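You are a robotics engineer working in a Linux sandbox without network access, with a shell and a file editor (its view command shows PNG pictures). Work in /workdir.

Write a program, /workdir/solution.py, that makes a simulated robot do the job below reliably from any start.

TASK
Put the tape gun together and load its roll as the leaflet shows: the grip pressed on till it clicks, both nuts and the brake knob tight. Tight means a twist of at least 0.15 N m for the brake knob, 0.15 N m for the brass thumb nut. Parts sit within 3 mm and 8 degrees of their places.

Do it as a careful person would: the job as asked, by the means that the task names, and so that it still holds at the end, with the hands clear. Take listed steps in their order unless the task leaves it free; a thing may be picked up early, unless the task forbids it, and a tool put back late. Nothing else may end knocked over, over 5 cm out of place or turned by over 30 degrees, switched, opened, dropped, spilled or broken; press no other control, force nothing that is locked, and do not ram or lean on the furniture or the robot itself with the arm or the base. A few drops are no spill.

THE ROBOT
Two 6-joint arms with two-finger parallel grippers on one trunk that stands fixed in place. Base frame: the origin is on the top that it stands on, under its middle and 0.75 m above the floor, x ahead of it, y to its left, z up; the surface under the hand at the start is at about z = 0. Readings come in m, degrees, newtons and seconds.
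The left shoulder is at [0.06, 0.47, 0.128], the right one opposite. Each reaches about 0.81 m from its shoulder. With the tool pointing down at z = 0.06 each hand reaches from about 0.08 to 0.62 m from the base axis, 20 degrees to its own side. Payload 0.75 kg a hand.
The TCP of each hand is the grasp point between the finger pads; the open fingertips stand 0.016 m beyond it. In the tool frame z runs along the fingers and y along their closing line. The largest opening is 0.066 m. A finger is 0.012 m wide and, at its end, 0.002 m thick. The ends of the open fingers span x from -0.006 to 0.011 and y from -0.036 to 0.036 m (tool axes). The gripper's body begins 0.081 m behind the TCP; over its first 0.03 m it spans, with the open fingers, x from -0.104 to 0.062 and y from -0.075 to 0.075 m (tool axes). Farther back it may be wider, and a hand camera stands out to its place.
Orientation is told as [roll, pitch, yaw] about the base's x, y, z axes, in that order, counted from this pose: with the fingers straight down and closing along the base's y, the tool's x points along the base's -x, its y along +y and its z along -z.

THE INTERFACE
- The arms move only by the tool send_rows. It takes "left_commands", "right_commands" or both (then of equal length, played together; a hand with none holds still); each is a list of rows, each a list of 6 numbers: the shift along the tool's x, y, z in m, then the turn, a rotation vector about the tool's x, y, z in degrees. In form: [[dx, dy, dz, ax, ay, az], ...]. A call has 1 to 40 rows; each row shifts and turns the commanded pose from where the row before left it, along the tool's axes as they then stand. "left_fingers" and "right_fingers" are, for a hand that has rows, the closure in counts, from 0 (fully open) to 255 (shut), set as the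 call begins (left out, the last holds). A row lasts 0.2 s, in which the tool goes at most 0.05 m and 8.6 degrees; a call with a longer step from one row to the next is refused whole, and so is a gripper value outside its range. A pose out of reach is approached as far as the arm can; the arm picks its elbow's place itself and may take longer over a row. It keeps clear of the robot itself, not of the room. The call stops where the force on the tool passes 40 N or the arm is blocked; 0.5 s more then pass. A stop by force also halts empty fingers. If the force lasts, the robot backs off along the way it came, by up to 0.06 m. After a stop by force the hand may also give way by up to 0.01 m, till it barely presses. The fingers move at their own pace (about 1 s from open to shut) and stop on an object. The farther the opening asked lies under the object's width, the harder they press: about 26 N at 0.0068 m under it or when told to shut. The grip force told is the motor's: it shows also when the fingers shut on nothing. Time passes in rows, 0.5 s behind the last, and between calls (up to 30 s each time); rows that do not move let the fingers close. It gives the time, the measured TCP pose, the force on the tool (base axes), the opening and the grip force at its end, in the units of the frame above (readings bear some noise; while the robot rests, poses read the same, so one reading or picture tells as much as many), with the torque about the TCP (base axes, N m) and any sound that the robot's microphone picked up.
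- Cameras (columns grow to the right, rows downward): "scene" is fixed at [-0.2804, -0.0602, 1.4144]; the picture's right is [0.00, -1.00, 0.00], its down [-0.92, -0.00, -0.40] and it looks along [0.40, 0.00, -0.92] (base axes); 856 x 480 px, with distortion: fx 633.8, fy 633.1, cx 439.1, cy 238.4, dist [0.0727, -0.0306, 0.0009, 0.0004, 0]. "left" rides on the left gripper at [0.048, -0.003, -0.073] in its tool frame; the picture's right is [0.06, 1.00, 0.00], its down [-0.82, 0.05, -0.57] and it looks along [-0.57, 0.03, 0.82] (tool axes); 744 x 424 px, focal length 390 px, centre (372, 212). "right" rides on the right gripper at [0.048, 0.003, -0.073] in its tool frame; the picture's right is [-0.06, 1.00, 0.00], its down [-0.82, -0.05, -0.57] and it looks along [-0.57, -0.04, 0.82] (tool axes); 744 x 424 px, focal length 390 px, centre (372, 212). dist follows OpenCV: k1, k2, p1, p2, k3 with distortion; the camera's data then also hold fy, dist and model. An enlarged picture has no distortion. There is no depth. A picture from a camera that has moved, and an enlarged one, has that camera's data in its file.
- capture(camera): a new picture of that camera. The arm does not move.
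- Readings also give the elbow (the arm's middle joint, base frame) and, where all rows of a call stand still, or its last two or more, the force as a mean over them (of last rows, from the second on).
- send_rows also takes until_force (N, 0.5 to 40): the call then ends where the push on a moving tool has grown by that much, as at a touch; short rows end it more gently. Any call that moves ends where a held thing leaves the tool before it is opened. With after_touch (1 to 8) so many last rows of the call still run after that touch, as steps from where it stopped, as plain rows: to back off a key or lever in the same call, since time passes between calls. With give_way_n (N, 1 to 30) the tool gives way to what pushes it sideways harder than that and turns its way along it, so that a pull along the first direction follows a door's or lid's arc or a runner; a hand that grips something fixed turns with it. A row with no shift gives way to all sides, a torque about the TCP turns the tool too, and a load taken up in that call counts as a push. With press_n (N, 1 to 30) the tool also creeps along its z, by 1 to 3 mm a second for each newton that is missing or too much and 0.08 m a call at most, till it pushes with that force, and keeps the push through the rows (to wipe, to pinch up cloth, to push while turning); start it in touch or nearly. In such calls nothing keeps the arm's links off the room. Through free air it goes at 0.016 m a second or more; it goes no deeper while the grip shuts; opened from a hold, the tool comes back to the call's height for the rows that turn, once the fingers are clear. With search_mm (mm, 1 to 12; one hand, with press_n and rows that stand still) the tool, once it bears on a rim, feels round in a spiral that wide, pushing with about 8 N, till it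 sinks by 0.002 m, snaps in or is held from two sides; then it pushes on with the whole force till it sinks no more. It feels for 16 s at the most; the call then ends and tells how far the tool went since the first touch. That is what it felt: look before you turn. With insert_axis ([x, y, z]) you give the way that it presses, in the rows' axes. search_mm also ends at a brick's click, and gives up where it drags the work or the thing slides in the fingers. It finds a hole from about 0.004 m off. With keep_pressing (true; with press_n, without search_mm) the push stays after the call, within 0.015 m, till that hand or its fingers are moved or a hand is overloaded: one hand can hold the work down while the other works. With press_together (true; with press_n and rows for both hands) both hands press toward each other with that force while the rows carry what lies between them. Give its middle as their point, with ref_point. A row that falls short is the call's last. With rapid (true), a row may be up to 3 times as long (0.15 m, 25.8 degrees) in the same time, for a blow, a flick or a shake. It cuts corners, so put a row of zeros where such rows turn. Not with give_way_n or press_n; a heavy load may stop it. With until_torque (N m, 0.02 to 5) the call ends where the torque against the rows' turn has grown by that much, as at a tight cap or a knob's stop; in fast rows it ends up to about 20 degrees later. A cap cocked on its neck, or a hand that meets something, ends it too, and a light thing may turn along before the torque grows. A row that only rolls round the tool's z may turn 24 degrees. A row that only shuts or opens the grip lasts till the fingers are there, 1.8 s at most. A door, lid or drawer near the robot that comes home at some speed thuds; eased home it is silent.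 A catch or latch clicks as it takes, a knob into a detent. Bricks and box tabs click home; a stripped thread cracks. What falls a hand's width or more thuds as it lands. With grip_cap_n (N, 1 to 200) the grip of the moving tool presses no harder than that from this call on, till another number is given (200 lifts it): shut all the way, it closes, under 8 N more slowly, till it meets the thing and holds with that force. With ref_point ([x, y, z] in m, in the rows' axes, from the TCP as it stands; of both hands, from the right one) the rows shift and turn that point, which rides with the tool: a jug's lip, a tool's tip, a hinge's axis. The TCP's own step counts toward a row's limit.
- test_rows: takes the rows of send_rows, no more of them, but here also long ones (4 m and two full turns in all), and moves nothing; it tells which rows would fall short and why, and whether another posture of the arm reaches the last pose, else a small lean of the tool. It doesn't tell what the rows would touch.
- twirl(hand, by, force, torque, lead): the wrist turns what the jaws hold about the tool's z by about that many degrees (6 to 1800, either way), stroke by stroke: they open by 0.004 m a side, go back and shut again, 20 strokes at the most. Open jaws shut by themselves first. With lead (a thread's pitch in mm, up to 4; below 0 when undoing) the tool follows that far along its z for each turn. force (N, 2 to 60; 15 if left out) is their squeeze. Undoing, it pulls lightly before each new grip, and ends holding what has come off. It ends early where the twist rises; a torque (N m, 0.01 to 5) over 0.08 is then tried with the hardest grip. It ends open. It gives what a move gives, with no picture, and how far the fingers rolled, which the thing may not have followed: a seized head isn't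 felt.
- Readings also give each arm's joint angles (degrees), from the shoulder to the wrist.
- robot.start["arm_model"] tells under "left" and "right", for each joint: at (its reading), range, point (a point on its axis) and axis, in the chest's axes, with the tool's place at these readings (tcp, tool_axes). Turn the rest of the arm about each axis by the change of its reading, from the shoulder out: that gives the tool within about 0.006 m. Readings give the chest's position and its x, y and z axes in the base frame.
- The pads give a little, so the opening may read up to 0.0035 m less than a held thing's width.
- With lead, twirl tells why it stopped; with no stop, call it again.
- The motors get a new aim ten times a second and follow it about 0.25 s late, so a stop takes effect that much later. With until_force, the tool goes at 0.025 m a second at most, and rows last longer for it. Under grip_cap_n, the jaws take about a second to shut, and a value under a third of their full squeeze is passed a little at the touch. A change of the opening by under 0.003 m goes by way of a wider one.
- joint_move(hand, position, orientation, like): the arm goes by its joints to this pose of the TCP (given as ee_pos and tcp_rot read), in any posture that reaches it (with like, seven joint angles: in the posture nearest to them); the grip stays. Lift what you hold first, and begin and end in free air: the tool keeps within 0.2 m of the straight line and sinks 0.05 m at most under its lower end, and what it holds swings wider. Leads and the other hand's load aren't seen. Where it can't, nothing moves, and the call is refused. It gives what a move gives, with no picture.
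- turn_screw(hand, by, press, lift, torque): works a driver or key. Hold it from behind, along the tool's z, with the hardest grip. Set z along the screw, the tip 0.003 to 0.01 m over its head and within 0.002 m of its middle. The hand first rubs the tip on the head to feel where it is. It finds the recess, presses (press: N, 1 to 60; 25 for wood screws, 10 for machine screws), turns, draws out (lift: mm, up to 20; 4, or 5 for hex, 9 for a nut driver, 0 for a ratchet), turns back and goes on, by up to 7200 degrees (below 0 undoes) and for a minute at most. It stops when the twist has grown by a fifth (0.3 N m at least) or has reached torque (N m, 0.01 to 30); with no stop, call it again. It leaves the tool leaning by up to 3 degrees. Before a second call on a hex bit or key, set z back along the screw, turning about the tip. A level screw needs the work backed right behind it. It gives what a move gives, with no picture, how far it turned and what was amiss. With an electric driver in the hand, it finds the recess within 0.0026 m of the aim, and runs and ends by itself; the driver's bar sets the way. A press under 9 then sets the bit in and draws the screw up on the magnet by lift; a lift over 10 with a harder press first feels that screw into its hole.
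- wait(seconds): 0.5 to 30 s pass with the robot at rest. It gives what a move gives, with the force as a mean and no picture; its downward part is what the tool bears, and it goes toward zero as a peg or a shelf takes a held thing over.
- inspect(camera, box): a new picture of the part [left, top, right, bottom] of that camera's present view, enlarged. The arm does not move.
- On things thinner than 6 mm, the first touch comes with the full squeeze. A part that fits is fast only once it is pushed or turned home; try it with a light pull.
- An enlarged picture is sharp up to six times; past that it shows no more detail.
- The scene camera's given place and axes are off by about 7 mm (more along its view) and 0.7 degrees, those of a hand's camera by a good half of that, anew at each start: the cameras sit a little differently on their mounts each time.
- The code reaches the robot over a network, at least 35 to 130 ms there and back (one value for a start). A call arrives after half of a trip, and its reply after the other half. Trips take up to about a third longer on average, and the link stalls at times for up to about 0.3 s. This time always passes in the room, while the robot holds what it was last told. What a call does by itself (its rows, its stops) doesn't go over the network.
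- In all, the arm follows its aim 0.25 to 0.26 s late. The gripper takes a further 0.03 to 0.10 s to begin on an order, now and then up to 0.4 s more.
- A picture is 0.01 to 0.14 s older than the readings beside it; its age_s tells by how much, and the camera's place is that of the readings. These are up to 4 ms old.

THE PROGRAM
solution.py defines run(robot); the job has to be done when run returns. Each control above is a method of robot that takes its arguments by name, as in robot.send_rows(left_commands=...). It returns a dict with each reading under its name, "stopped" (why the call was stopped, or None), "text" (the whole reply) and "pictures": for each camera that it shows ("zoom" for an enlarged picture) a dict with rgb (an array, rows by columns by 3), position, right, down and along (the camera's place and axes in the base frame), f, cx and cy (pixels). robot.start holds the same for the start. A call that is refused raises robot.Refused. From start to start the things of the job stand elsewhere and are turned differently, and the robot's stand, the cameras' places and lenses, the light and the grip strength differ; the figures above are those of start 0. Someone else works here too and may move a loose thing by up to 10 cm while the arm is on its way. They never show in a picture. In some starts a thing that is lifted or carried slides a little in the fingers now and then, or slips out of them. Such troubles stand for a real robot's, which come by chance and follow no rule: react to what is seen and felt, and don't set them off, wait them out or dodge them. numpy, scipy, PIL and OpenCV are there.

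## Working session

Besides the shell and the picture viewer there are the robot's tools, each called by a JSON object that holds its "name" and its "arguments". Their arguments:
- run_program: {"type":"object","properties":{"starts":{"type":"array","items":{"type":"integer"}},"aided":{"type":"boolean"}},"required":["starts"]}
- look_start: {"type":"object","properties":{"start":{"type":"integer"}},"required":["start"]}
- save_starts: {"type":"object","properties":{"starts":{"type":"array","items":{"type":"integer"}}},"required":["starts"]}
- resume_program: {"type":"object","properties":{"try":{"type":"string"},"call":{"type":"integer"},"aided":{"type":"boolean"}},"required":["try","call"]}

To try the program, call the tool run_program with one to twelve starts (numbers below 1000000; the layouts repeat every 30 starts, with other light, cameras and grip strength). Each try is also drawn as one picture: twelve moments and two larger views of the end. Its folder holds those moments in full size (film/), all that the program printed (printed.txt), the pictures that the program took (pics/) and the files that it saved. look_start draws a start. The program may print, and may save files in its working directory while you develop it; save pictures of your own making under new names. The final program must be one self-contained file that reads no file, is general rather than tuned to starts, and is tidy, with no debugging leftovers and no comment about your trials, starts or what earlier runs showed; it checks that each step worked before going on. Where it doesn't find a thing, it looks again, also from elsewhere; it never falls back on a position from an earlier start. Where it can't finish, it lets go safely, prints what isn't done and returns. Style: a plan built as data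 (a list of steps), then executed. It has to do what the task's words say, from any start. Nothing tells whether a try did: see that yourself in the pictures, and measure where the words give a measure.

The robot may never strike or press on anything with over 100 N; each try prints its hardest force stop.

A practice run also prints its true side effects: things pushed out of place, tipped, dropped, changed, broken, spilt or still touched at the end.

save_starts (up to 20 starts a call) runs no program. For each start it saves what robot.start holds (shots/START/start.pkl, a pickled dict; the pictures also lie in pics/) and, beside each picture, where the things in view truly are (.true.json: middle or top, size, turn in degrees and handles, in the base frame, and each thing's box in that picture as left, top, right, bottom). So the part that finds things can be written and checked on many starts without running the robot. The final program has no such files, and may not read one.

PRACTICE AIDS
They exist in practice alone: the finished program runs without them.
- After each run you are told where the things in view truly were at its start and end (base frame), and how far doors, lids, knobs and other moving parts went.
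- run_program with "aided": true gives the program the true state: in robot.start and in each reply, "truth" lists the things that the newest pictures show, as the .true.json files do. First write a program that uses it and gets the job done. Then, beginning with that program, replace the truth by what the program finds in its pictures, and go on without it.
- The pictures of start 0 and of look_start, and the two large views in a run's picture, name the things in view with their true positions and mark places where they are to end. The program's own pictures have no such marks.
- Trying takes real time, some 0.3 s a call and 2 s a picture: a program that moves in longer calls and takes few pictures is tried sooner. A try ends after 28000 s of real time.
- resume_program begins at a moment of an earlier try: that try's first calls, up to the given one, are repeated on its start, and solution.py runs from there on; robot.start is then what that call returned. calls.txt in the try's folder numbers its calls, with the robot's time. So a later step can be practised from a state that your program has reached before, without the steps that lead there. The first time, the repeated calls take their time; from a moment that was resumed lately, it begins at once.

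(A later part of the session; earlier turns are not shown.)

```bash
cd /workdir && cat dev/src/d_arm.py dev/src/f_plan.py; cat dev/hooks.py dev/build.py
```

```text
# ----------------------------------------------------------------- motion

SAG = 0.024            # how far under its aim the tool may stay on the way up
STILL = [0.0] * 6
SHAKE = np.array([0.25, 0, -0.5, 0.6, 0.7, 0]) * DEG   # joint swings that just overcome the friction


class Arm:
    """Moves one soft arm. Goals are true poses of the tool; 'aim' is what the motors are told."""

    def __init__(self, robot, world, hand, sounds):
        self.robot, self.world, self.hand, self.sounds = robot, world, hand, sounds
        self.take(robot.start)
        self.aim, self.aim_known = self.read, False
        world.add_arm(hand, self.read, View(hand, robot.start["pictures"][hand], self.opening))

    def take(self, reply):
        rotation = Rotation.from_euler("xyz", reply[f"{self.hand}_tcp_rot"], degrees=True).as_matrix()
        self.read = self.world.read_tool[self.hand] = pose(rotation, reply[f"{self.hand}_ee_pos"]) @ DOWN
        self.opening, self.reply = reply[f"{self.hand}_gripper_width"], reply
        return self.listen(reply)

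    def listen(self, reply):
        for line in reply.get("text", "").splitlines():
            if line.startswith("heard"):
                self.sounds += re.findall(r"\w+", line)
        return reply

    def lose_aim(self):
        self.aim, self.aim_known = self.read, False

    def tool(self):
        return self.world.tool(self.hand)

    def view(self):
        picture = self.listen(self.robot.capture(camera=self.hand))["pictures"][self.hand]
        self.last_view = View(self.hand, picture, self.opening)
        self.world.attend(self.last_view)
        return self.last_view

    def send(self, rows, opening=None, **options):
        if opening is not None:
            options[f"{self.hand}_fingers"] = int(np.clip(round(255 * (1 - opening / FULL_OPENING)), 0, 255))
        return self.take(self.robot.send_rows(**{f"{self.hand}_commands": rows}, **options))

    def play(self, aims, stride=0.04, rest=1, opening=None):
        """Leads the aim through these poses."""
        rows = []
        for aim in aims:
            step = inverse(self.aim) @ aim
            count = int(max(np.linalg.norm(step[:3, 3]) / stride, np.linalg.norm(rotation_vector(step)) / (8 * DEG))) + 1
            start = self.aim
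            for share in np.arange(1, count + 1) / count:
                following = between(start, aim, share)
                step, self.aim = inverse(self.aim) @ following, following
                rows.append(np.r_[step[:3, 3], rotation_vector(step) / DEG].tolist())
        rows += [STILL] * rest
        for first in range(0, len(rows), 40):
            if self.send(rows[first:first + 40], opening)["stopped"]:
                self.lose_aim()
                raise Trouble(f"the {self.hand} arm was stopped: {self.reply['stopped']}")

    def set_fingers(self, opening):
        self.send([STILL], opening)

    def reachable(self, aim):
        """The pose, lowered as far as the arm needs to get there."""
        for drop in np.arange(0, 0.1, 0.003):
            if within_reach(self.hand, shift(z=-drop) @ aim, elbow=22):
                return shift(z=-drop) @ aim
        raise Trouble(f"a place is out of the {self.hand} arm's reach")

    def travel(self, goal, floor, opening=None):
        """Goes up to the floor's height if under it, across, and down to the goal."""
        start, end = self.aim, self.reachable(self.world.reading_for(self.hand, goal))
        first, last = joints_for(self.hand, start), joints_for(self.hand, end)
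        count = int(max(distance(start, end) / 0.035, np.abs(last - first).max() / (7 * DEG))) + 1
        way = []
        for share in np.linspace(0, 1, count + 1):
            aim = pose(forward(self.hand, first + share * (last - first))[:3, :3], between(start, end, share)[:3, 3])
            way.append(self.reachable(at_height(aim, max(aim[2, 3], floor + SAG))))
        self.play(way + [end], stride=0.045, rest=2, opening=opening)
        if not self.aim_known:
            angles = Rotation.from_matrix((end @ DOWN)[:3, :3]).as_euler("xyz", degrees=True)
            self.take(self.robot.joint_move(hand=self.hand, position=end[:3, 3].tolist(), orientation=angles.tolist(),
                                            like=self.reply[f"{self.hand}_joint angles"]))
            self.aim_known = True

    def miss(self, goal):
        """The shift and the turn, in the room's axes, that the tool lacks."""
        wanted = self.world.reading_for(self.hand, goal)
        return wanted[:3, 3] - self.read[:3, 3], rotation_vector(wanted @ inverse(self.read))

    def steered(self, goal, rise, gain=0.8):
        """The aim, raised by so much and corrected for what the tool lacks sideways and in its turn."""
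        offset, turn = self.miss(goal)
        wanted = self.world.reading_for(self.hand, goal)
        aside = self.aim[:2, 3] + gain * offset[:2] - wanted[:2, 3]
        aside *= min(1, 9 * MM / (np.linalg.norm(aside) + 1e-9))
        spin = rotation_vector(motion([0, 0, 0, *gain * turn * (np.abs(turn) > 0.3 * DEG)]) @ self.aim @ inverse(wanted))
        spin *= min(1, 4 * DEG / (np.linalg.norm(spin) + 1e-9))
        rotation = (motion([0, 0, 0, *spin]) @ wanted)[:3, :3]
        return self.reachable(pose(rotation, [*wanted[:2, 3] + aside, self.aim[2, 3] + rise]))

    def approach(self, goal, stride=0.02):
        """A short straight move that allows for how the tool has been trailing its aim."""
        self.play([self.steered(goal, self.miss(goal)[0][2], gain=1)], stride)

    def settle(self, goal, across=0.6 * MM, up=1.5 * MM, tries=8):
        """Creeps onto the goal."""
        for attempt in range(tries):
            offset, turn = self.miss(goal)
            if np.linalg.norm(offset[:2]) < across and abs(offset[2]) < up and np.linalg.norm(turn) < 0.8 * DEG:
                return
            stuck = attempt > 0 and abs(offset[2]) > up
            aim = self.steered(goal, 0.6 * offset[2] + stuck * np.sign(offset[2]) * 1.5 * MM)
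            self.shake(aim) if attempt else self.play([aim])

    def shake(self, aim):
        """Ends on this aim after a fading shake, which frees the joints from their friction."""
        joints = joints_for(self.hand, aim)
        self.play([forward(self.hand, joints + swing * SHAKE) for swing in (1, -1, 0.75, -0.75, 0.5, -0.5, 0.25)] + [aim])

    def push(self):
        """How far the aim lies under the tool; each mm beyond the first few presses with about 0.4 N."""
        return self.read[2, 3] - self.aim[2, 3]

    def bearing(self):
        """Whether something holds the tool up."""
        return self.reply[f"{self.hand}_ft_force"][2] > 6 or self.push() > 14 * MM

    def sink(self, goal, enough, step):
        """Goes down the goal's vertical till it is only so high above it or is held up; returns that height."""
        while True:
            height = -self.miss(goal)[0][2]
            if height <= enough or self.bearing():
                return height
            self.play([self.steered(goal, -min(step, max(height - enough, 2 * MM)), gain=0.7)], stride=6 * MM)

    def wrist(self):
        return joints_for(self.hand, self.aim)[5]

    def roll(self, angle, stride=23 * DEG, **options):
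        """Turns the tool about its own axis, clockwise from above, and returns how far it got."""
        count, before, aim = int(abs(angle) / stride) + 1, joints_for(self.hand, self.read)[5], self.aim
        stopped = self.send([[0, 0, 0, 0, 0, angle / count / DEG]] * count + [STILL] * 2, **options)["stopped"]
        if not stopped:
            self.aim = aim @ about_z(angle)
            return angle
        self.lose_aim()
        if "torque" not in stopped:
            raise Trouble(f"the {self.hand} arm was stopped: {stopped}")
        angle = joints_for(self.hand, self.read)[5] - before
        self.play([aim @ about_z(angle)])
        return angle

    def twist(self):
        """The torque that resists a clockwise turn."""
        return self.reply[f"{self.hand}_wrist_torque"][2]

    def lift(self, height):
        """Goes straight up by at least so much."""
        top = self.read[2, 3] + height
        for _ in range(3):
            self.play([self.reachable(at_height(self.aim, max(top + SAG, self.aim[2, 3] + top - self.read[2, 3])))],
                      stride=0.012)
            if self.read[2, 3] > top - 2 * MM:
                return


# ------------------------------------------------------------------- plan

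@dataclass
class Step:
    title: str
    action: object
    subject: str


PLAN = [
    Step("measure the right arm's errors", Job.calibrate, "right"),
    Step("look over the right side", Job.survey, "right"),
    Step("measure the left arm's errors", Job.calibrate, "left"),
    Step("look over the left side", Job.survey, "left"),
    Step("press the grip on", Job.fit, "grip"),
    Step("put the guide roller on", Job.fit, "guide roller"),
    Step("put the press roller on", Job.fit, "press roller"),
    Step("put the wiper on", Job.fit, "wiper"),
    Step("put the side bar on", Job.fit, "side bar"),
    Step("start the first nut", Job.fit, "first nut"),
    Step("tighten the first nut", Job.tighten, "first nut"),
    Step("start the second nut", Job.fit, "second nut"),
    Step("tighten the second nut", Job.tighten, "second nut"),
    Step("put the brake washer on", Job.fit, "washer"),
    Step("put the hub on", Job.fit, "hub"),
    Step("load the roll", Job.fit, "roll"),
    Step("put the retaining disc on", Job.fit, "disc"),
    Step("put the brake spring on", Job.fit, "spring"),
    Step("start the brake knob", Job.fit, "knob"),
    Step("tighten the brake knob", Job.tighten, "knob"),
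    Step("look the tape gun over", Job.inspect, "left"),
]
TRIES = 6


def carry_out(job, step, troubles):
    """Tries a step till it works; tells whether it did."""
    for attempt in range(TRIES):
        try:
            if attempt:
                job.recover()
            step.action(job, step.subject)
            return True
        except troubles as trouble:
            print(f"{step.title}: {trouble}")
    return False


def run(robot):
    job, troubles, remaining = Job(robot), (Trouble, robot.Refused), list(PLAN)
    while remaining and carry_out(job, remaining[0], troubles):
        remaining.pop(0)
    try:
        job.withdraw()
    except troubles as trouble:
        print(f"withdrawing the hands: {trouble}")
    print("Not done: " + "; ".join(step.title for step in remaining) if remaining else "The tape gun is together.")

# ======== development harness
import pickle, os, time, traceback
np.set_printoptions(precision=1, suppress=True, linewidth=200)
TRUE = {'tape gun frame': ('frame', (-77, 54)), 'red grip shell': ('grip', (0, 0)), 'white guide roller': ('guide roller', (0, 0)), 'black press roller': ('press roller', (0, 0)), 'yellow tape wiper': ('wiper', (11, 0)), 'blue side bar': ('side bar', (5, -10)), 'brass thumb nut': ('nut', (0, 0)), 'green brake washer': ('washer', (0, 0)), 'orange roll hub': ('hub', (0, 0)), 'brown tape roll': ('roll', (0, 0)), 'white retaining disc': ('disc', (0, 0)), 'brake spring': ('spring', (0, 0)), 'brake knob': ('knob', (0, 0))}
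class Spy:
    def __init__(s, robot): s.r = robot; s.start = robot.start; s.Refused = robot.Refused; s.n = 0; s.t = 0; s.truth = None; s.log = open('log.txt', 'w', buffering=1); os.makedirs('ov', exist_ok=True)
    def __getattr__(s, name):
        def call(**k):
            s.n += 1; r = getattr(s.r, name)(**k); s.t = r.get('time', s.t)
            if name in ('capture', 'inspect'): s.truth = r.get('truth')
            if r.get('stopped') or 'heard' in r.get('text', '') or 'sound' in r.get('text', ''): note('  !', name, r.get('stopped'), [l for l in r['text'].split('\n') if 'heard' in l or 'sound' in l])
            return r
        return call
SPY = None
import re
def note(*a): _print(re.sub(r'(?<=\S)  +', ' ', ' '.join(map(str, [SPY.n, '%.0fs' % SPY.t, *a]))).replace('[ ', '[').replace(' ]', ']').replace("'", ''), file=SPY.log)
def truth_of(world, name):
    c = [t for t in SPY.truth or [] if t['name'] in TRUE and TRUE[t['name']][0] == kind_of(name)]
    if not c or name not in world.things: return ''
    P = world.place(name); t = min(c, key=lambda t: np.linalg.norm(np.array(t['centre'][:2]) - P[:2, 3])); o = TRUE[t['name']][1]
    T = upright((*t['centre'][:2], t['foot_top_z'][0]), t['yaw'] * DEG) @ shift(o[0] * MM, o[1] * MM)
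    return f" est-true {(P[:3, 3] - T[:3, 3]) / MM} tilt est {lean(P) / DEG:.1f} true {t.get('tilt')} yaw {t['yaw']}"
def wrap(cls, name, after):
    f = getattr(cls, name)
    def g(self, *a, **k):
        r = f(self, *a, **k); after(self, r, *a, **k); return r
    setattr(cls, name, g)
LAST = {}
def keep_fit(self, r, view, names, *a, **k): LAST.update({n: '%.2f/%d' % (r.agreeing[n] / max(r.visible[n], 1), r.agreeing[n]) for n in names}); LAST['fits'] = LAST.get('fits', 0) + 1
wrap(World, 'fit', keep_fit)
def snap(self, view, names, label):
    names = [n for n in names if n in self.things or n in HANDS]
    cv2.imwrite(f'ov/{SPY.n:04d}_{label}.jpg', overlay(self, view, names, label=f'{SPY.n} {label}')[..., ::-1], [1, 88])
def record(world, view, names):
    with open('rec.pkl', 'ab') as f: pickle.dump((SPY.n, view.hand, view.opening, list(names), {k: v for k, v in vars(world).items() if k != 'spread'}, [t for t in SPY.truth or [] if t['name'] in TRUE]), f)
_accept = World.accept
def accept(self, view, fit, share):
    names = list(fit.visible); r = _accept(self, view, fit, share); record(self, view, r)
    note('  track', view.hand, 'fits', LAST.pop('fits', 0), ', '.join('%s%s %.2f/%d' % ('' if n in r else '~', n, fit.agreeing[n] / max(fit.visible[n], 1), fit.agreeing[n]) for n in names if fit.visible[n] >= 10 or n == names[0]))
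    for n in dict.fromkeys([names[0], names[-1]]):
        if n in self.things:
            L = self.local(n); note('      ', n, 'in', self.parent(n), L[:3, 3] / MM, 'tiltxy', L[:2, 2] / DEG, 'yaw %.1f' % (heading(L) / DEG), truth_of(self, n))
    snap(self, view, names + [n for n in self.things if self.parent(n) == view.hand and n not in names], 'track')
    return r
World.accept = accept
def after_find(self, r, view, name, *a, **k):
    if r: self.fit(view, [name], 3); record(self, view, [name])
    note('  discover', view.hand, name, r, LAST.get(name), self.place(name)[:3, 3] / MM if r else '', truth_of(self, name) if r else ''); LAST.pop('fits', 0)
    snap(self, view, [name], 'find_' + name.replace(' ', ''))
wrap(World, 'discover', after_find)
wrap(World, 'find', lambda self, r, *a, **k: r or note('  find FAILED'))
wrap(Arm, 'roll', lambda self, r, angle, *a, **k: note('  roll %.0f of %.0f wrist %.0f twist %.2f' % (r / DEG, angle / DEG, self.wrist() / DEG, self.twist()), 'F', np.array(self.reply[self.hand + '_ft_force']), 'w', round(self.opening / MM, 1)))
wrap(Job, 'snug_up', lambda self, r, name, friction: (note('SNUG', name, 'net %.2f friction %.2f' % (r, friction)), REPORT.append('%s twist %.2f' % (name, r))))
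wrap(Job, 'lower', lambda self, r, hand, name, seat: note('LOWERED', name, 'height %.1f' % (r / MM)))
wrap(Arm, 'shake', lambda self, r, aim: VERBOSE and note('  shake'))
REPORT = []
def arm_state(self, goal):
    o, t = self.miss(goal); return f"miss {o / MM} turn {t / DEG} push {self.push() / MM:.1f} aside {(self.aim - self.read)[:2, 3] / MM} w {self.opening / MM:.1f} F {np.array(self.reply[self.hand + '_ft_force'])}"
for _n in ('settle', 'sink', 'approach'): wrap(Arm, _n, lambda self, r, goal, *a, _n=_n, **k: note('  ' + _n, arm_state(self, goal)))
_steered = Arm.steered
def steered(self, goal, *a, **k):
    if VERBOSE: note('        .', arm_state(self, goal))
    return _steered(self, goal, *a, **k)
Arm.steered = steered
wrap(Arm, 'set_fingers', lambda self, r, w: note('  fingers', round(w / MM, 1), '->', round(self.opening / MM, 1), self.reply[self.hand + '_finger_force']))
wrap(Arm, 'lift', lambda self, r, h: note('  lift', round(h / MM), 'z', round(self.read[2, 3] / MM, 1), 'push', round(self.push() / MM, 1)))
wrap(Arm, 'travel', lambda self, r, goal, floor, *a: note('  travel', self.hand, goal[:3, 3] / MM, 'yaw %.0f floor %.0f' % (heading(goal) / DEG, floor / MM), 'miss', self.miss(goal)[0] / MM))
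def cal(self, r, hand): note('CAL', hand, np.round(self.world.mean[self.world.slots[hand, 'joints']] / DEG, 2).tolist(), np.round(self.world.mean[self.world.slots[hand, 'mount']] / sigmas(1, 1, 1, 1), 2).tolist())
wrap(Job, 'calibrate', cal)
def dump(job, label):
    pickle.dump((vars(job.world), {h: (a.aim, a.aim_known) for h, a in job.arms.items()}, {k: v for k, v in vars(job).items() if k not in ('robot', 'world', 'arms')}, SPY.n), open(f'state_{label}.pkl', 'wb'))
def restore(robot, path):
    w, aims, rest, n = pickle.load(open(path, 'rb')); job = Job.__new__(Job); job.world = World(); vars(job.world).update(w); job.sounds = ['snap']; vars(job).update(rest); job.arms = {}; SPY.n = n
    reply = robot.wait(seconds=0.5)
    for h in HANDS:
        a = job.arms[h] = Arm.__new__(Arm); a.robot, a.world, a.hand, a.sounds = robot, job.world, h, job.sounds; a.take(reply); a.aim, a.aim_known = aims[h]
    return job
_print = print
def print(*a): note('PRINT', *a); _print(SPY.n, *a)
def run(robot):
    global SPY
    SPY = robot = Spy(robot)
    try:
        job = restore(robot, RESUME) if RESUME else Job(robot)
        if 'custom' in globals(): return custom(job)
        for k, step in enumerate(PLAN):
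            if k in STEPS:
                dump(job, k); note('STEP', k, step.title)
                if not carry_out(job, step, (Trouble, robot.Refused)): print('GAVE UP at', k, step.title); break
        else: dump(job, max(STEPS) + 1); print('done, t %.0f' % SPY.t, *REPORT)
        cal(job, 0, 'left'); cal(job, 0, 'right')
        if WITHDRAW: job.withdraw()
    except Exception:
        note(traceback.format_exc()); _print(traceback.format_exc()[-700:])
"""build.py final | build.py dev 'STEPS=range(3); RESUME=None'"""
import glob, sys
src = ''.join(open(f).read().rstrip('\n') + '\n\n\n' for f in sorted(glob.glob('/workdir/dev/src/*.py'))).rstrip('\n') + '\n'
if sys.argv[1] == 'dev':
    src += '\nSTEPS=range(21); RESUME=None; VERBOSE=False; WITHDRAW=True\n' + (sys.argv[2] if len(sys.argv) > 2 else '') + '\n' + open('/workdir/dev/viz.py').read() + open('/workdir/dev/hooks.py').read() + (open(sys.argv[3]).read() if len(sys.argv) > 3 else '')
compile(src, 'solution.py', 'exec'); open('/workdir/solution.py', 'w').write(src); print(len(src.split('\n')), 'lines')
```

```bash
cd /workdir && sed -n 1,330p dev/src/e_job.py
```

```text
# ------------------------------------------------------------------ parts

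@dataclass
class Hold:
    """How a part is gripped (mm, degrees): its width there, the fingertips' height above its bottom, the
    hand's turn from the part's, the spot gripped and how far along the tool's x that spot lies."""
    width: float
    tips: float
    yaw: float = 0
    spot: tuple = (0, 0)
    along: float = TIP_X / MM

    def tool(self, half_turn=0.0):
        """The tool's pose in the part's frame."""
        return (shift(*np.multiply(self.spot, MM), self.tips * MM + TIP_Z) @ about_z(self.yaw * DEG + half_turn)
                @ DOWN @ shift(x=-self.along * MM))


@dataclass
class Part:
    """A part's seat on the frame, the height at which it meets its post and its thread's pitch (mm)."""
    seat: tuple
    entry: float
    hold: Hold
    pitch: float = 0
    clicks: bool = False

    def drop(self):
        """How far it goes down its post."""
        return (self.entry - self.seat[2]) * MM


PARTS = {
    "grip": Part((135.5, 5, HANDLE_TOP), PEG_TOP, Hold(34, 3.5, along=-19), clicks=True),
    "guide roller": Part((*INNER_POST, PLATE_TOP), STUD_TOP, Hold(18, 32)),
    "press roller": Part((*MIDDLE_POST, PLATE_TOP), PIN_TOP, Hold(32, 32)),
    "wiper": Part((-5, -113, PLATE_TOP), STUD_TOP, Hold(16.5, 32, yaw=90)),
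    "side bar": Part((*MIDDLE_POST, SHOULDER_TOP), STUD_TOP, Hold(24.3, 1, yaw=34.6)),
    "first nut": Part((*INNER_POST, SHOULDER_TOP + 6), STUD_TOP, Hold(24, 3.5, along=0), pitch=1),
    "second nut": Part((*CORNER_POST, SHOULDER_TOP + 6), STUD_TOP, Hold(24, 3.5, along=0), pitch=1),
    "washer": Part((0, 0, PLATE_TOP), AXLE_TOP, Hold(40, 0.3)),
    "hub": Part((0, 0, 7.8), AXLE_TOP, Hold(22, 43.5)),
    "roll": Part((0, 0, 10.8), AXLE_TOP, Hold(17, 33, spot=(0, 46.5))),
    "disc": Part((0, 0, 60.8), AXLE_TOP, Hold(24, 4.5)),
    "spring": Part((0, 0, 70.8), AXLE_TOP, Hold(14, 3)),
    "knob": Part((0, 0, 83), AXLE_TOP, Hold(32, 3, yaw=90, along=0), pitch=1.25),
}

# One finger stands beside the handle's end as a stop. It leans off the grip, which a side push unlatches.
STOP_OPENING = 0.047
HANDLE_STOP = (shift(0.172, -0.0125, 0.007) @ motion([0, 0, 0, 6 * DEG, 0, 0]) @ about_y(25 * DEG)
               @ shift(y=STOP_OPENING / 2, z=TIP_Z) @ DOWN)
GRIP_TOP = shift(0.1355, 0.005, 0.032 + TIP_Z) @ DOWN @ shift(x=-TIP_X)
CLOSE_VIEWS = (0.18, -10, 15), (0.2, -55, 10), (0.22, 25, 25)
TIGHT = 0.15           # N m
STROKE_END = 150 * DEG


def symmetries(name):
    return np.arange(0, 360, PERIOD.get(name, 15)) * DEG


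def seats(name):
    """The part's possible poses on the frame."""
    return [shift(*np.multiply(PARTS[name].seat, MM)) @ about_z(turn) for turn in symmetries(name)]


def doubt(name, across, up, tilt, turn):
    """Standard deviations of a part's pose; the turn of a round part is never in question."""
    return sigmas(across, up, tilt, turn if name in PERIOD else 0)


def above_tips(name):
    """How far the part stands up between the fingers that hold it."""
    return SHAPES[kind_of(name)].height - PARTS[name].hold.tips * MM


def finger_points(opening):
    """Points on both fingers, in the tool's frame."""
    return np.array([(x, side * (opening / 2 / MM + y), 16 - up) for side in (-1, 1) for up in range(0, 61, 6)
                     for x in np.linspace(-1.7 - 0.354 * up, 8.4 + 0.2 * up, 4)
                     for y in (0.098 * up, 1.7 + 0.44 * up)]) * MM


# -------------------------------------------------------------------- job

class Job:
    def __init__(self, robot):
        self.world, self.sounds = World(), []
        self.arms = {hand: Arm(robot, self.world, hand, self.sounds) for hand in HANDS}
        self.staying = set()      # hands that are parked or hold the frame
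        self.last_seen, self.origin = {}, {}

    # ---- getting about

    def held_by(self, hand):
        return [name for name in self.world.things if self.world.parent(name) == hand]

    def outline(self, name):
        return moved(self.world.place(name), SHAPES[kind_of(name)].points)

    def floor(self, hand, goal, start=None):
        """The least height of the tool at which it and its load pass over what stands on the way."""
        tool = self.arms[hand].tool()
        start = (tool if start is None else start)[:2, 3]
        own = np.vstack([moved(tool, finger_points(FULL_OPENING)), *map(self.outline, self.held_by(hand))]) - tool[:3, 3]
        way = goal[:2, 3] - start
        top = 25 * MM
        for name in self.world.things:
            if self.world.parent(name) not in HANDS:
                points = self.outline(name)
                share = np.clip((points[:, :2] - start) @ way / (way @ way + 1e-9), 0, 1)
                apart = np.linalg.norm(points[:, :2] - start - share[:, None] * way, axis=1)
                top = points[apart < np.hypot(*own.T[:2]).max() + 10 * MM, 2].max(initial=top)
        return top + 10 * MM - own[:, 2].min()

    def go(self, hand, goal, opening=None):
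        self.park(OTHER[hand])
        self.staying.discard(hand)
        self.arms[hand].travel(goal, self.floor(hand, goal), opening)

    def park(self, hand):
        if hand not in self.staying:
            goal = shift(0.22, 0.36 * SIDE[hand], 0.24) @ DOWN
            self.arms[hand].travel(goal, self.floor(hand, goal))
            self.staying.add(hand)

    def look_at(self, hand, point, away, yaw=0, pitch=20):
        """Takes a picture of a point from so far away, leaning toward the shoulder as far as the reach asks."""
        mount = self.world.mount(hand, self.world.mean)
        tool = about_z(yaw * DEG) @ about_y(pitch * DEG) @ DOWN
        tool = shift(*point - (tool @ mount @ shift(z=away))[:3, 3]) @ tool
        axis = np.cross((0, 0, 1), shoulder(hand) - point)
        for slant in np.arange(0, 45, 4) * DEG:
            goal = turned_about(point, slant * axis / np.linalg.norm(axis)) @ tool
            goal = at_height(goal, max(goal[2, 3], self.floor(hand, goal, goal) + SAG))
            if within_reach(hand, goal, elbow=42) and goal[0, 3] > 0.12:
                self.go(hand, goal, FULL_OPENING)
                return self.arms[hand].view()
        return None

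    def views(self, hand, point, viewpoints):
        """Pictures of a point, one after the other, from those viewpoints that the arm reaches."""
        return filter(None, (self.look_at(hand, point, *viewpoint) for viewpoint in viewpoints))

    # ---- finding things

    def assembly(self):
        return ["frame"] + [name for name in self.world.things if self.world.parent(name) == "frame"]

    def frame_middle(self):
        return (self.world.place("frame") @ shift(0.05, -0.05))[:3, 3]

    def calibrate(self, hand):
        """Learns the arm's and its camera's errors from the fingers and from views of the frame."""
        world, seen, fingers = self.world, 0, False
        for viewpoint in ((0.33, 0, 15), (0.27, 25, 0), (0.24, -25, 25), (0.25, -70, 10), (0.2, -30, 0),
                          (0.2, 15, 15), (0.3, -45, 20), (0.3, 10, 10), (0.24, -10, 5)):
            known = "frame" in world.things
            middle = self.frame_middle() if known else np.array([0.28, 0, 0])
            view = self.look_at(hand, middle, *viewpoint)
            if view is None:
                continue
            fingers |= bool(world.track(view, [hand], reach=6 if fingers else 30, share=0.85))
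            if known:
                seen += world.find(view, ["frame"], "frame", 0.06, 10 * DEG)
            else:
                seen += world.discover(view, "frame", shift(*middle), 0.18)
            if seen >= 6 and fingers:
                break
        if seen < 4 or not fingers:
            raise Trouble(f"the {hand} camera does not find the frame")

    def survey(self, hand):
        """Looks over this hand's side of the bench for the parts."""
        middle = np.array([0.28, 0.26 * SIDE[hand], 0.008])
        self.scan(self.look_at(hand, middle, 0.33, 0, 25), shift(*middle), 0.17)

    def scan(self, view, around, span):
        """Forgets the loose parts that a picture fails to show, and looks in it for all that are missing."""
        world = self.world
        for name in [name for name in PARTS if name in world.things and world.parent(name) is None]:
            if distance(world.place(name), around) < span:
                fit = world.fit(view, [name], 8)
                if fit.visible[name] > 25 and not fit.shows(name, 0.5):
                    self.lose(name, "has been moved")
        for name in PARTS:
            if name not in world.things:
                world.discover(view, name, around, span)

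    def lose(self, name, why):
        """Forgets where a part is, so that it will be searched for."""
        self.last_seen[name] = self.world.place(name)[:2, 3]
        del self.world.things[name]
        return Trouble(f"the {name} {why}")

    def search(self, name):
        """Looks for a part on its post, round where it was last seen, then all over the bench."""
        if name in self.origin and self.search_post(name):
            return
        spots = [(x, y) for y in (-0.36, -0.22, -0.07, 0.07, 0.22, 0.36) for x in (0.2, 0.34)]
        if name in self.last_seen:
            last = self.last_seen[name]
            spots = [last] + sorted(spots, key=lambda spot: np.linalg.norm(spot - last))
        for away, yaw in ((0.27, 0), (0.22, -50)):
            for x, y in spots:
                view = self.look_at("left" if y > 0 else "right", np.array([x, y, 0.008]), away, yaw, 25)
                if view:
                    self.scan(view, shift(x, y, 0.008), 0.14)
                if name in self.world.things:
                    return
        raise Trouble(f"the {name} is nowhere to be seen")

    def search_post(self, name):
        """Looks from several sides whether a part is anywhere along its post."""
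        world, seat = self.world, seats(name)[0]
        point = (world.place("frame") @ seat @ shift(z=SHAPES[kind_of(name)].height / 2))[:3, 3]
        for view in self.views("left", point, CLOSE_VIEWS):
            self.sight_frame(view)
            for height in np.arange(0, PARTS[name].drop(), 4 * MM):
                world.put(name, "frame", shift(z=height) @ seat, doubt(name, 0.6, 2, 1, 20 if PARTS[name].pitch else 2))
                if world.track(view, [name], share=0.7):
                    return True
            del world.things[name]
        return False

    def sight_frame(self, view):
        """Takes in the frame, which a touch may have shifted, and what is on it. Returns what shows."""
        self.world.loosen("frame", sigmas(0.7, 0, 0, 0.4))
        return self.world.follow(view, self.assembly(), sigmas(3.5, 0, 0, 2))

    def locate_frame(self):
        """Finds the frame anew."""
        world = self.world
        for hand in [hand for hand in HANDS if not self.held_by(hand)]:
            for view in self.views(hand, self.frame_middle(), ((0.27, 0, 20), (0.33, -35, 15), (0.33, 20, 10))):
                if "frame" in self.sight_frame(view):
                    return
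                world.loosen("frame", sigmas(40, 0, 0, 10))
                if world.find(view, self.assembly(), "grip" if "grip" in self.assembly() else "frame", 0.12, 45 * DEG):
                    return
        raise Trouble("the frame is nowhere to be seen")

    def in_place(self, name, screwed_down):
        """Whether the part, as last seen, sits on its seat or, not yet screwed down, on its thread."""
        part, local = PARTS[name], self.world.local(name)
        off = local[:3, 3] - np.multiply(part.seat, MM)
        highest = part.drop() if part.pitch and not screwed_down else 2.5 * MM
        return np.linalg.norm(off[:2]) < 2.5 * MM and -3 * MM < off[2] < highest and lean(local) < 5 * DEG

    def check(self, hand, name, screwed_down=False):
        """Sees that a mounted part is in place, if need be from several sides."""
        point = (self.world.place(name) @ shift(z=SHAPES[kind_of(name)].height / 2))[:3, 3]
        views = chain([self.arms[hand].view()], self.views(hand, point, CLOSE_VIEWS))
        shown = False
        for view in views:
            if name in self.sight_frame(view):
                shown = True
                if self.in_place(name, screwed_down):
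                    return
        raise Trouble(f"the {name} is off its seat") if shown else self.lose(name, "does not show on the frame")

    # ---- choosing a grip

    def awkwardness(self, hand, tool, name, opening, rise):
        """The cost of a pose of the tool: infinite beyond reach, high near other things or facing the window."""
        if not (within_reach(hand, tool) and within_reach(hand, shift(z=rise) @ tool)):
            return np.inf
        points, gap = moved(tool, finger_points(opening)), 1.0
        for other in self.world.things:
            if other != name and self.world.parent(other) not in HANDS:
                local = moved(inverse(self.world.place(other)), points)
                for planes in SHAPES[kind_of(other)].solids:
                    beside = planes[np.abs(planes[:, 2]) < 0.5]
                    under = local[local[:, 2] < -planes[planes[:, 2].argmax(), 3] - 0.5 * MM]
                    gap = (under @ beside[:, :3].T + beside[:, 3]).max(1).min(initial=gap)
        body = moved(tool, np.array([(x, y, -0.081) for x in (-0.104, 0.062) for y in (-0.075, 0.075)]))
        near_leaflet = (body[:, 0] - 0.5 * body[:, 2]).max() - 0.40
        yaw = heading(tool) / DEG
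        return (abs(wrapped(yaw + 10, 360)) + 3 * max(0, 60 - abs(wrapped(yaw - 95, 360)))
                + 60 * max(0, 8 - gap / MM) + 10 * max(0, near_leaflet / MM))

    def best_end(self, hand, name, grasp, ends, rise):
        """The cheapest of these poses for a part held so: its cost and its index."""
        opening = (PARTS[name].hold.width + 10) * MM
        costs = [self.awkwardness(hand, end @ grasp, name, opening, rise) for end in ends]
        return min(costs), int(np.argmin(costs))

    def best_grip(self, name, ends, rise, hands=HANDS):
        """The cheapest way to take the part to one of these poses: cost, hand, the part's turn and the grasp."""
        starts = [self.world.place(name) @ about_z(turn) for turn in symmetries(name)]
        options = []
        for hand in hands:
            for grasp in PARTS[name].hold.tool(), PARTS[name].hold.tool(np.pi):
                cost, start = self.best_end(hand, name, grasp, starts, 0.04)
                options.append((cost + self.best_end(hand, name, grasp, ends, rise)[0],
                                hand, symmetries(name)[start], grasp))
        return min(options, key=lambda option: option[0])

    def spare_places(self, name):
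        """Free poses on the table, by the frame, that both hands reach; for a large part, where it came from."""
        others = np.vstack([self.outline(other)[:, :2] for other in self.world.things if other != name])

        def room(spot):
            reached = all(within_reach(hand, shift(*spot, 0.1) @ DOWN) for hand in HANDS)
            return reached * min(np.linalg.norm(others - spot, axis=1).min(), 0.07) - 0.1 * abs(spot[1])

        spot = max(((x, y) for x in np.arange(0.17, 0.4, 0.01) for y in np.arange(-0.07, 0.075, 0.01)), key=room)
        place = upright((*spot, 0), heading(self.world.place("frame")))
        if room(spot) < SHAPES[kind_of(name)].radius + 5 * MM:
            place = self.origin.get(name, place)
        return [place @ about_z(turn) for turn in symmetries(name)]

    # ---- handling

    def pick(self, name, hand, turn, grasp):
        world, arm, hold = self.world, self.arms[hand], PARTS[name].hold
        opening, clear = min((hold.width + 12) * MM, FULL_OPENING), above_tips(name)
        world.put(name, None, world.place(name) @ about_z(turn), resting(name))

        def goal(rise=0.0):
            return shift(z=rise) @ levelled(world.place(name)) @ grasp

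        self.go(hand, goal(clear + 0.04), FULL_OPENING)
        if not world.discover(arm.view(), name, levelled(world.place(name)), 0.02, 15 * DEG):
            raise self.lose(name, "is not where it was")
        arm.approach(goal(clear + 0.012))
        if name not in world.track(arm.view(), [name, hand]):
            raise self.lose(name, "is not where it was")
        arm.set_fingers(opening)
```

```bash
cd /workdir && sed -n 330,620p dev/src/e_job.py
```

```text
        arm.set_fingers(opening)
        arm.approach(goal(clear + 0.006))
        arm.sink(goal(), 5 * MM, 8 * MM)
        if name not in world.track(arm.view(), [name]):
            raise self.lose(name, "is not where it was")
        arm.settle(goal(), across=0.8 * MM, up=1.2 * MM)
        arm.set_fingers(0)
        if not self.grips(hand, name):
            raise self.lose(name, "was missed by the fingers")
        self.origin.setdefault(name, levelled(world.place(name)))
        local = inverse(arm.tool()) @ world.place(name)
        local = shift(y=-moved(local, np.array([*hold.spot, hold.tips]) * MM)[1]) @ local
        world.put(name, hand, local, doubt(name, 0.8, 0.8, 1.2, 2))
        arm.lift(0.025)
        self.sight_load(hand, name)

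    def grips(self, hand, name):
        return abs(self.arms[hand].opening / MM + 1.5 - PARTS[name].hold.width) < 3.5

    def sight_load(self, hand, name):
        """Looks how the part lies in the fingers, and returns the picture."""
        view = self.arms[hand].view()
        self.world.loosen(name, doubt(name, 0.3, 0.3, 0.5, 0.3))
        if not (self.grips(hand, name) and self.world.follow(view, [name], doubt(name, 3, 3, 6, 3))):
            raise Trouble(f"the {name} has slipped in the fingers")
        return view

    def release(self, hand, name):
        arm = self.arms[hand]
        arm.play([shift(z=max(0, arm.push() - 5 * MM)) @ arm.aim])
        arm.set_fingers(arm.opening + 10 * MM)
        arm.lift(above_tips(name) + 0.02)
        arm.set_fingers(FULL_OPENING)

    def set_down(self, hand, name, ends):
        """Stands the held part on the bench."""
        arm, grasp = self.arms[hand], inverse(self.world.local(name))
        goal = ends[self.best_end(hand, name, grasp, ends, 0.02)[1]] @ grasp
        self.go(hand, shift(z=0.025) @ goal)
        arm.approach(shift(z=0.012) @ goal)
        arm.sink(goal, -2 * MM, 4 * MM)
        self.world.put(name, None, levelled(self.world.place(name)), doubt(name, 1, 1.5, 1, 1))
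        self.release(hand, name)

    def fetch(self, name):
        """Gets the part into a hand that reaches its seat, if need be by way of the table between the arms."""
        ends, rise = [self.world.place("frame") @ seat for seat in seats(name)], PARTS[name].drop() + 0.02
        cost, *way = self.best_grip(name, ends, rise)
        if cost == np.inf:
            spare = self.spare_places(name)
            cost, *way = self.best_grip(name, spare, 0.02)
            if cost < np.inf:
                self.pick(name, *way)
                self.set_down(way[0], name, spare)
                cost, *way = self.best_grip(name, ends, rise)
        if cost == np.inf:
            raise Trouble(f"no hand can take the {name} to its seat")
        self.pick(name, *way)
        return way[0]

    # ---- putting a part on

    def vantage(self, hand, goal):
        """A pose near the goal from which the frame shows past the fingers and their load."""
        world, arm, options = self.world, self.arms[hand], []
        for back in (0, 0.025, 0.05, 0.075, 0.1):
            tool = goal @ shift(x=back)
            tool = at_height(tool, max(tool[2, 3], self.floor(hand, tool, goal) + 0.01)) if back else tool
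            if within_reach(hand, tool, elbow=25) or not back:
                world.read_tool[hand] = world.reading_for(hand, tool)
                edges = sum(world.visible_edges(arm.last_view, name, world.mean)[:, 9].sum() for name in self.assembly())
                world.read_tool[hand] = arm.read
                options.append((min(edges, 90) - 300 * back, tool))
        return max(options, key=lambda option: option[0])[1]

    def thread_on(self, hand, name, seat):
        """Brings the held part over its post and lowers it a little way onto it."""
        world, arm, drop = self.world, self.arms[hand], PARTS[name].drop()
        started = drop - (2 * MM if PARTS[name].pitch else min(5 * MM, drop / 2))

        def goal(rise=0.0):
            return shift(z=rise) @ world.place("frame") @ seat @ inverse(world.local(name))

        for _ in range(4):
            self.go(hand, self.vantage(hand, goal(drop + 0.03)))
            if not self.sight_frame(self.sight_load(hand, name)):
                raise Trouble("the frame is not where it was")
            if distance(arm.tool(), goal()) > 0.012:
                arm.approach(at_height(goal(), max(arm.tool()[2, 3], goal(drop + 0.025)[2, 3])))
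            arm.approach(goal(drop + 0.012))
            self.sight_frame(self.sight_load(hand, name))
            arm.approach(goal(drop + 0.005))
            arm.settle(goal(drop + 0.004), across=0.5 * MM, up=2.2 * MM)
            if arm.sink(goal(), started, 3 * MM) <= started + 0.7 * MM:
                return
            arm.lift(0.012)
        raise Trouble(f"the {name} does not go onto its post")

    def lower(self, hand, name, seat):
        """Takes the part down its post, easing it past a shoulder. Returns its height above the seat."""
        arm, part = self.arms[hand], PARTS[name]
        goal = self.world.place("frame") @ seat @ inverse(self.world.local(name))
        height = arm.sink(goal, 0.5 * MM, 2 * MM if part.pitch else 10 * MM)
        for _ in range(3):
            if height > 2.5 * MM and not (part.pitch or part.clicks):
                arm.shake(arm.steered(goal, max(0, arm.push())))
                height = arm.sink(goal, 0.5 * MM, 6 * MM)
        return height

    def latched(self):
        return [sound for sound in self.sounds if sound in ("snap", "click", "pop")][-1:] not in ([], ["pop"])

    def press_grip(self):
        """Presses on the grip with the fingertips, unless it has clicked and not come loose since."""
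        if self.latched():
            return
        arm = self.arms["right"]
        self.go("right", shift(z=0.04) @ self.world.place("frame") @ GRIP_TOP, FULL_OPENING)
        if "grip" not in self.sight_frame(arm.view()):
            raise Trouble("the grip does not show on the handle")
        top = self.world.place("frame") @ GRIP_TOP
        arm.set_fingers(10 * MM)
        arm.approach(shift(z=0.015) @ top)
        arm.sink(top, -2 * MM, 3 * MM)
        for force in (15, 25):
            if not self.latched():
                arm.send([STILL] * 8, press_n=force)
                arm.lose_aim()
        arm.lift(0.035)
        arm.set_fingers(FULL_OPENING)
        if not self.latched():
            raise Trouble("the grip does not click")

    def mount(self, name):
        """Takes a part to its seat and lets go; one with a thread is only started on it. Returns the hand."""
        world, part = self.world, PARTS[name]
        hand = self.fetch(name)
        arm, ends = self.arms[hand], [world.place("frame") @ seat for seat in seats(name)]
        seat = seats(name)[self.best_end(hand, name, inverse(world.local(name)), ends, part.drop() + 0.015)[1]]
        self.thread_on(hand, name, seat)
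        height, held = self.lower(hand, name, seat), world.local(name)
        turn = STROKE_END - arm.wrist() if part.pitch else 0
        world.put(name, "frame", shift(z=height if part.pitch else 0) @ seat @ about_z(-turn), doubt(name, 0.6, 2, 1, 3))
        if turn:
            arm.play([arm.aim @ held @ about_z(-angle) @ inverse(held) for angle in np.arange(0, turn, 7.5 * DEG)])
        self.release(hand, name)
        return hand

    def fit(self, name):
        if name not in self.world.things:
            self.search(name)
        hand = "left" if name in self.assembly() and self.in_place(name, screwed_down=False) else self.mount(name)
        if PARTS[name].clicks and not self.latched():
            self.press_grip()
            hand = "right"
        self.check(hand, name)

    # ---- tightening

    def stop_frame(self):
        """The right hand stands a finger beside the handle, so that the frame cannot turn along."""
        arm = self.arms["right"]

        def goal(rise=0.0):
            return shift(z=rise) @ self.world.place("frame") @ HANDLE_STOP

        self.go("right", goal(0.06), STOP_OPENING + 0.012)
        if not self.sight_frame(arm.view()):
            raise Trouble("the frame is not where it was")
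        arm.approach(goal(0.03))
        if arm.sink(goal(), 6 * MM, 8 * MM) > 6 * MM:
            raise Trouble("the fingers do not get down beside the handle")
        self.sight_frame(arm.view())
        arm.settle(goal(), across=1 * MM, up=1.5 * MM)
        arm.set_fingers(STOP_OPENING)
        self.staying.add("right")

    def over(self, name, yaw, rise=0.0):
        """The tool's pose for turning a part, or so far above it."""
        return upright(self.world.place(name)[:3, 3], yaw) @ shift(z=PARTS[name].hold.tips * MM + TIP_Z + rise) @ DOWN

    def take_anew(self, name, wrist):
        """The left hand lets go of the part, turns to about this angle of the wrist and grips it again."""
        world, arm, hold = self.world, self.arms["left"], PARTS[name].hold
        arm.set_fingers((hold.width + 13) * MM)
        world.loosen(name, doubt(name, 0.1, 0.7, 0.2, 3))
        self.sight_frame(arm.view())
        angle = wrist - arm.wrist()
        if name in PERIOD:
            angle += wrapped(heading(arm.tool()) - angle - heading(world.place(name)) - hold.yaw * DEG, PERIOD[name] * DEG)
        arm.roll(angle)
        arm.settle(self.over(name, heading(arm.tool())), across=1.1 * MM, up=1.5 * MM, tries=6)
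        arm.set_fingers(0)
        if not self.grips("left", name):
            raise Trouble(f"the {name} was missed by the fingers")

    def turn(self, name, angle, **options):
        """Turns the gripped part down its thread; tells whether the whole turn was made."""
        world = self.world
        turned = self.arms["left"].roll(angle, stride=8.5 * DEG, **options)
        parent, base = world.things[name]
        world.things[name] = parent, shift(z=-turned / (2 * np.pi) * PARTS[name].pitch * MM) @ base @ about_z(-turned)
        return turned == angle

    def snug_up(self, name, friction):
        """Turns in small steps till the twist is ample or the fingers slip. Returns the greatest twist."""
        most = 0.0
        for _ in range(14):
            self.turn(name, 3 * DEG)
            twist = self.arms["left"].twist() - friction
            most = max(most, twist)
            if twist > 1.5 * TIGHT or twist < most - 0.07:
                break
        return most

    def screw_down(self, name):
        arm, free_twists = self.arms["left"], [0.05]
        for _ in range(round(PARTS[name].drop() / MM / PARTS[name].pitch * 1.3) + 4):
            self.take_anew(name, -135 * DEG)
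            if self.turn(name, STROKE_END - arm.wrist(), until_torque=0.8 * TIGHT):
                free_twists.append(arm.twist())
                continue
            for _ in range(3):
                self.take_anew(name, -40 * DEG)
                twist = self.snug_up(name, np.median(free_twists))
                if twist > 1.2 * TIGHT:
                    return
                if twist < 0.5 * TIGHT:
                    break
        raise Trouble(f"the {name} does not come tight")

    def tighten(self, name):
        """The left hand screws a part down while the right one keeps the frame from turning along."""
        arm = self.arms["left"]
        if name not in self.assembly():
            self.fit(name)
        self.stop_frame()
        self.go("left", self.over(name, -20 * DEG, 0.045), FULL_OPENING)
        if name not in self.sight_frame(arm.view()):
            raise self.lose(name, "does not show on its thread")
        arm.set_fingers((PARTS[name].hold.width + 13) * MM)
        arm.approach(self.over(name, -20 * DEG, above_tips(name) + 0.008))
        arm.sink(self.over(name, -20 * DEG), 4 * MM, 6 * MM)
        self.screw_down(name)
        self.raise_hands()
        self.world.loosen(name, doubt(name, 0.1, 1, 0.2, 10))
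        self.check("left", name, screwed_down=True)

    # ---- winding up

    def raise_hands(self):
        """Opens and lifts each hand that carries nothing."""
        for hand in ("left", "right"):
            arm = self.arms[hand]
            arm.send([STILL] * 3)
            for name in self.held_by(hand):
                if arm.opening < 3 * MM:
                    self.lose(name, "has slipped out")
            if not self.held_by(hand) and arm.read[2, 3] < 0.16:
                arm.set_fingers(arm.opening + 12 * MM)
                arm.lift(0.04)
                arm.set_fingers(FULL_OPENING)
                self.staying.discard(hand)

    def unload(self):
        for hand in HANDS:
            for name in self.held_by(hand):
                self.set_down(hand, name, self.spare_places(name))

    def recover(self):
        self.raise_hands()
        if "frame" in self.world.things:
            self.locate_frame()
        self.unload()

    def inspect(self, hand):
        """Looks the finished tape gun over."""
        self.press_grip()
        shown = set()
        for view in self.views(hand, self.frame_middle() + (0, 0, 0.04), ((0.24, 0, 15), (0.24, -50, 10))):
            shown.update(self.sight_frame(view))
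        wrong = [name for name in PARTS if name in shown and not self.in_place(name, screwed_down=True)]
        if wrong or "frame" not in shown:
            raise Trouble(f"not in place: {', '.join(wrong) or 'frame'}")

    def withdraw(self):
        self.raise_hands()
        self.unload()
        for hand in HANDS:
            self.park(hand)
```

```bash
cd /workdir && for s in 30 31 32 33 34 35 36 37 38 39 40 41; do echo "== $s"; grep -E "PRINT" runs/020_start$s/log.txt | cut -c1-110 | head -14; done; cat dev/lg.sh dev/ov.py dev/chk.py dev/viz.py
```

```text
== 30
487 825s PRINT start the second nut: the right arm was stopped: stopped in row 9 (right hand): the held thing 
523 888s PRINT start the second nut: the right arm was stopped: stopped in row 3 (right hand): the force on th
547 923s PRINT start the second nut: the right arm was stopped: stopped in row 4 (right hand): the force on th
570 958s PRINT start the second nut: the right arm was stopped: stopped in row 4 (right hand): the force on th
1041 1729s PRINT put the brake spring on: the spring does not go onto its post
1133 1876s PRINT put the brake spring on: the spring does not go onto its post
1418 2373s PRINT done, t 2373 first nut twist 0.17 first nut twist 0.23 second nut twist 0.20 knob twist 0.25
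== 31
298 472s PRINT start the first nut: the first nut is not where it was
501 815s PRINT start the second nut: the second nut is not where it was
512 832s PRINT start the second nut: the second nut is not where it was
554 895s PRINT start the second nut: the second nut is not where it was
949 1511s PRINT put the brake spring on: the spring is not where it was
1040 1653s PRINT put the brake spring on: the spring is off its seat
1048 1671s PRINT put the brake spring on: the spring is not where it was
1226 1988s PRINT done, t 1988 first nut twist 0.22 second nut twist 0.21 knob twist 0.27
== 32
199 303s PRINT put the wiper on: the wiper has slipped in the fingers
214 333s PRINT put the wiper on: the wiper is not where it was
530 838s PRINT tighten the first nut: the first nut does not show on the frame
626 980s PRINT start the second nut: the second nut is not where it was
637 997s PRINT start the second nut: the second nut is not where it was
648 1014s PRINT start the second nut: the second nut is not where it was
659 1031s PRINT start the second nut: the second nut is not where it was
1153 1757s PRINT put the hub on: no hand can take the hub to its seat
1196 1814s PRINT put the hub on: no hand can take the hub to its seat
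1235 1864s PRINT put the hub on: no hand can take the hub to its seat
1274 1908s PRINT put the hub on: no hand can take the hub to its seat
1314 1958s PRINT put the hub on: no hand can take the hub to its seat
1350 1997s PRINT put the hub on: no hand can take the hub to its seat
1350 1997s PRINT GAVE UP at 14 put the hub on
== 33
658 1044s PRINT put the hub on: the hub has slipped in the fingers
754 1185s PRINT load the roll: the roll has slipped in the fingers
823 1288s PRINT put the retaining disc on: the disc is not where it was
1001 1547s PRINT start the brake knob: the frame is not where it was
1038 1613s PRINT start the brake knob: the frame is not where it was
1074 1678s PRINT start the brake knob: the frame is not where it was
1110 1743s PRINT start the brake knob: the frame is not where it was
1287 2090s PRINT tighten the brake knob: the knob is off its seat
1312 2157s PRINT tighten the brake knob: the knob does not show on its thread
1348 2245s PRINT tighten the brake knob: the knob does not show on its thread
1381 2329s PRINT tighten the brake knob: the knob does not show on its thread
1456 2495s PRINT tighten the brake knob: the knob is off its seat
1514 2621s PRINT tighten the brake knob: the knob is off its seat
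1514 2621s PRINT GAVE UP at 19 tighten the brake knob
== 34
836 1316s PRINT put the brake spring on: the spring is not where it was
1101 1781s PRINT done, t 1781 first nut twist 0.18 first nut twist 0.25 second nut twist 0.13 second nut twist
== 35
178 280s PRINT put the press roller on: the press roller does not show on the frame
201 324s PRINT put the press roller on: the press roller is not where it was
224 367s PRINT put the press roller on: the press roller is not where it was
247 411s PRINT put the press roller on: the press roller is not where it was
270 455s PRINT put the press roller on: the press roller is not where it was
300 513s PRINT put the press roller on: the press roller is not where it was
300 513s PRINT GAVE UP at 6 put the press roller on
== 36
460 716s PRINT tighten the first nut: the first nut does not show on the frame
533 839s PRINT tighten the first nut: the first nut does not show on the frame
870 1390s PRINT put the hub on: no hand can take the hub to its seat
910 1445s PRINT put the hub on: no hand can take the hub to its seat
949 1494s PRINT put the hub on: no hand can take the hub to its seat
983 1530s PRINT put the hub on: no hand can take the hub to its seat
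1018 1566s PRINT put the hub on: no hand can take the hub to its seat
1056 1612s PRINT put the hub on: no hand can take the hub to its seat
1056 1612s PRINT GAVE UP at 14 put the hub on
== 37
263 420s PRINT put the wiper on: the wiper does not show on the frame
342 648s PRINT put the wiper on: the wiper is nowhere to be seen
423 867s PRINT put the wiper on: the wiper is nowhere to be seen
504 1085s PRINT put the wiper on: the wiper is nowhere to be seen
585 1307s PRINT put the wiper on: the wiper is nowhere to be seen
666 1527s PRINT put the wiper on: the wiper is nowhere to be seen
666 1527s PRINT GAVE UP at 7 put the wiper on
== 38
260 410s PRINT put the wiper on: the wiper does not show on the frame
346 651s PRINT put the wiper on: the wiper is nowhere to be seen
431 876s PRINT put the wiper on: the wiper is nowhere to be seen
513 1094s PRINT put the wiper on: the wiper is not where it was
534 1140s PRINT put the wiper on: the wiper is not where it was
563 1208s PRINT put the wiper on: the wiper is not where it was
563 1208s PRINT GAVE UP at 7 put the wiper on
== 39
292 423s PRINT start the first nut: the first nut is not where it was
456 717s PRINT start the second nut: the second nut is not where it was
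515 804s PRINT start the second nut: the left arm was stopped: stopped in row 9 (left hand): the held thing le
535 841s PRINT start the second nut: the second nut is not where it was
554 877s PRINT start the second nut: the second nut is not where it was
580 918s PRINT start the second nut: the second nut is not where it was
599 954s PRINT start the second nut: the second nut is not where it was
599 954s PRINT GAVE UP at 11 start the second nut
== 40
35 95s PRINT press the grip on: the grip is not where it was
454 772s PRINT tighten the first nut: the first nut does not show on the frame
516 881s PRINT start the second nut: the second nut is not where it was
527 899s PRINT start the second nut: the second nut is not where it was
1069 1762s PRINT start the brake knob: the knob does not go onto its post
1265 2136s PRINT done, t 2136 first nut twist 0.26 first nut twist 0.27 second nut twist 0.29 knob twist 0.26
== 41
814 1284s PRINT put the brake spring on: the spring is not where it was
1093 1750s PRINT done, t 1750 first nut twist 0.21 second nut twist 0.15 second nut twist 0.19 knob twist 0.25
#!/bin/bash
# lg.sh run from to [width]
awk -v a=$2 -v b=$3 '$1>=a && $1<=b' /workdir/runs/$1/log.txt | sed -E 's/ [0-9]+s / /; s/tiltxy //; s/est-true/e-t/; s/tilt est/tl/' | cut -c1-${4:-150}
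"""ov.py run pattern... -> /tmp/s.png"""
import sys, glob, cv2
sys.path.insert(0,'/workdir/dev'); from sheet import sheet
run=sys.argv[1]; scale=float(sys.argv[2]); fs=[]
for a in sys.argv[3:]:
    if ':' in a: run,a=a.split(':')
    d=glob.glob(f'/workdir/runs/{run}*')[0]
    fs+=sorted(glob.glob(f'{d}/ov/{int(a):04d}_*'))[-1:] if a.isdigit() else sorted(glob.glob(f'{d}/ov/*{a}*'))
print(len(fs)); sheet([cv2.imread(f)[...,::-1] for f in fs],max(1,min(len(fs),int(1600/(744*scale)))),gamma=1,scale=scale)
"""offline helpers: replay a picture of a run against the state saved before a step"""
exec(open('/workdir/dev/core.py').read())
def load_world(run, k):
    w = World(); vars(w).update(pickle.load(open(f'/workdir/runs/{run}/state_{k}.pkl', 'rb'))[0]); return w
def load_view(run, call, opening=FULL_OPENING):
    calls = [int(l.split()[0]) for l in open(f'/workdir/runs/{run}/calls.txt') if 'capture' in l]
    fs = sorted((f for f in glob.glob(f'/workdir/runs/{run}/pics/*.json') if '/000_' not in f and 'true' not in f), key=lambda f: int(f.split('/')[-1].split('_')[0]))
    f = fs[calls.index(call)]; p = json.load(open(f)); p['rgb'] = cv2.imread(f[:-4] + 'png')[..., ::-1]
    return View(f.split('_')[-1][:-5], p, opening)
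def bright(v): return (255 * np.clip(v.image / 190, 0, 1) ** 0.7).astype('uint8')
def overlay(world, view, names, mean=None, scale=1.0, label=''):
    mean = world.mean if mean is None else mean
    im = (255 * np.clip(view.image / 190, 0, 1) ** 0.7).astype('uint8')
    im = cv2.resize(im, None, fx=scale, fy=scale, interpolation=cv2.INTER_CUBIC)
    back = inverse(world.camera(view.hand, mean))
    for name in names:
        rows = world.visible_edges(view, name, mean)
        if not len(rows): continue
        _, px, n = view.project(back @ world.place(name, mean), rows)
        f = view.find_edges(px, n, rows[:, 6:9], 2.5)
        for p, e in zip(px, f):
            cv2.circle(im, tuple(((p * scale - .5) * 8).round().astype(int)), 8, (0, 255, 0) if abs(e) < 1.2 else (255, 0, 255), -1, cv2.LINE_AA, 3)
    cv2.putText(im, label, (4, im.shape[0] - 6), 0, 0.5, (255, 255, 255), 1)
    return im
```

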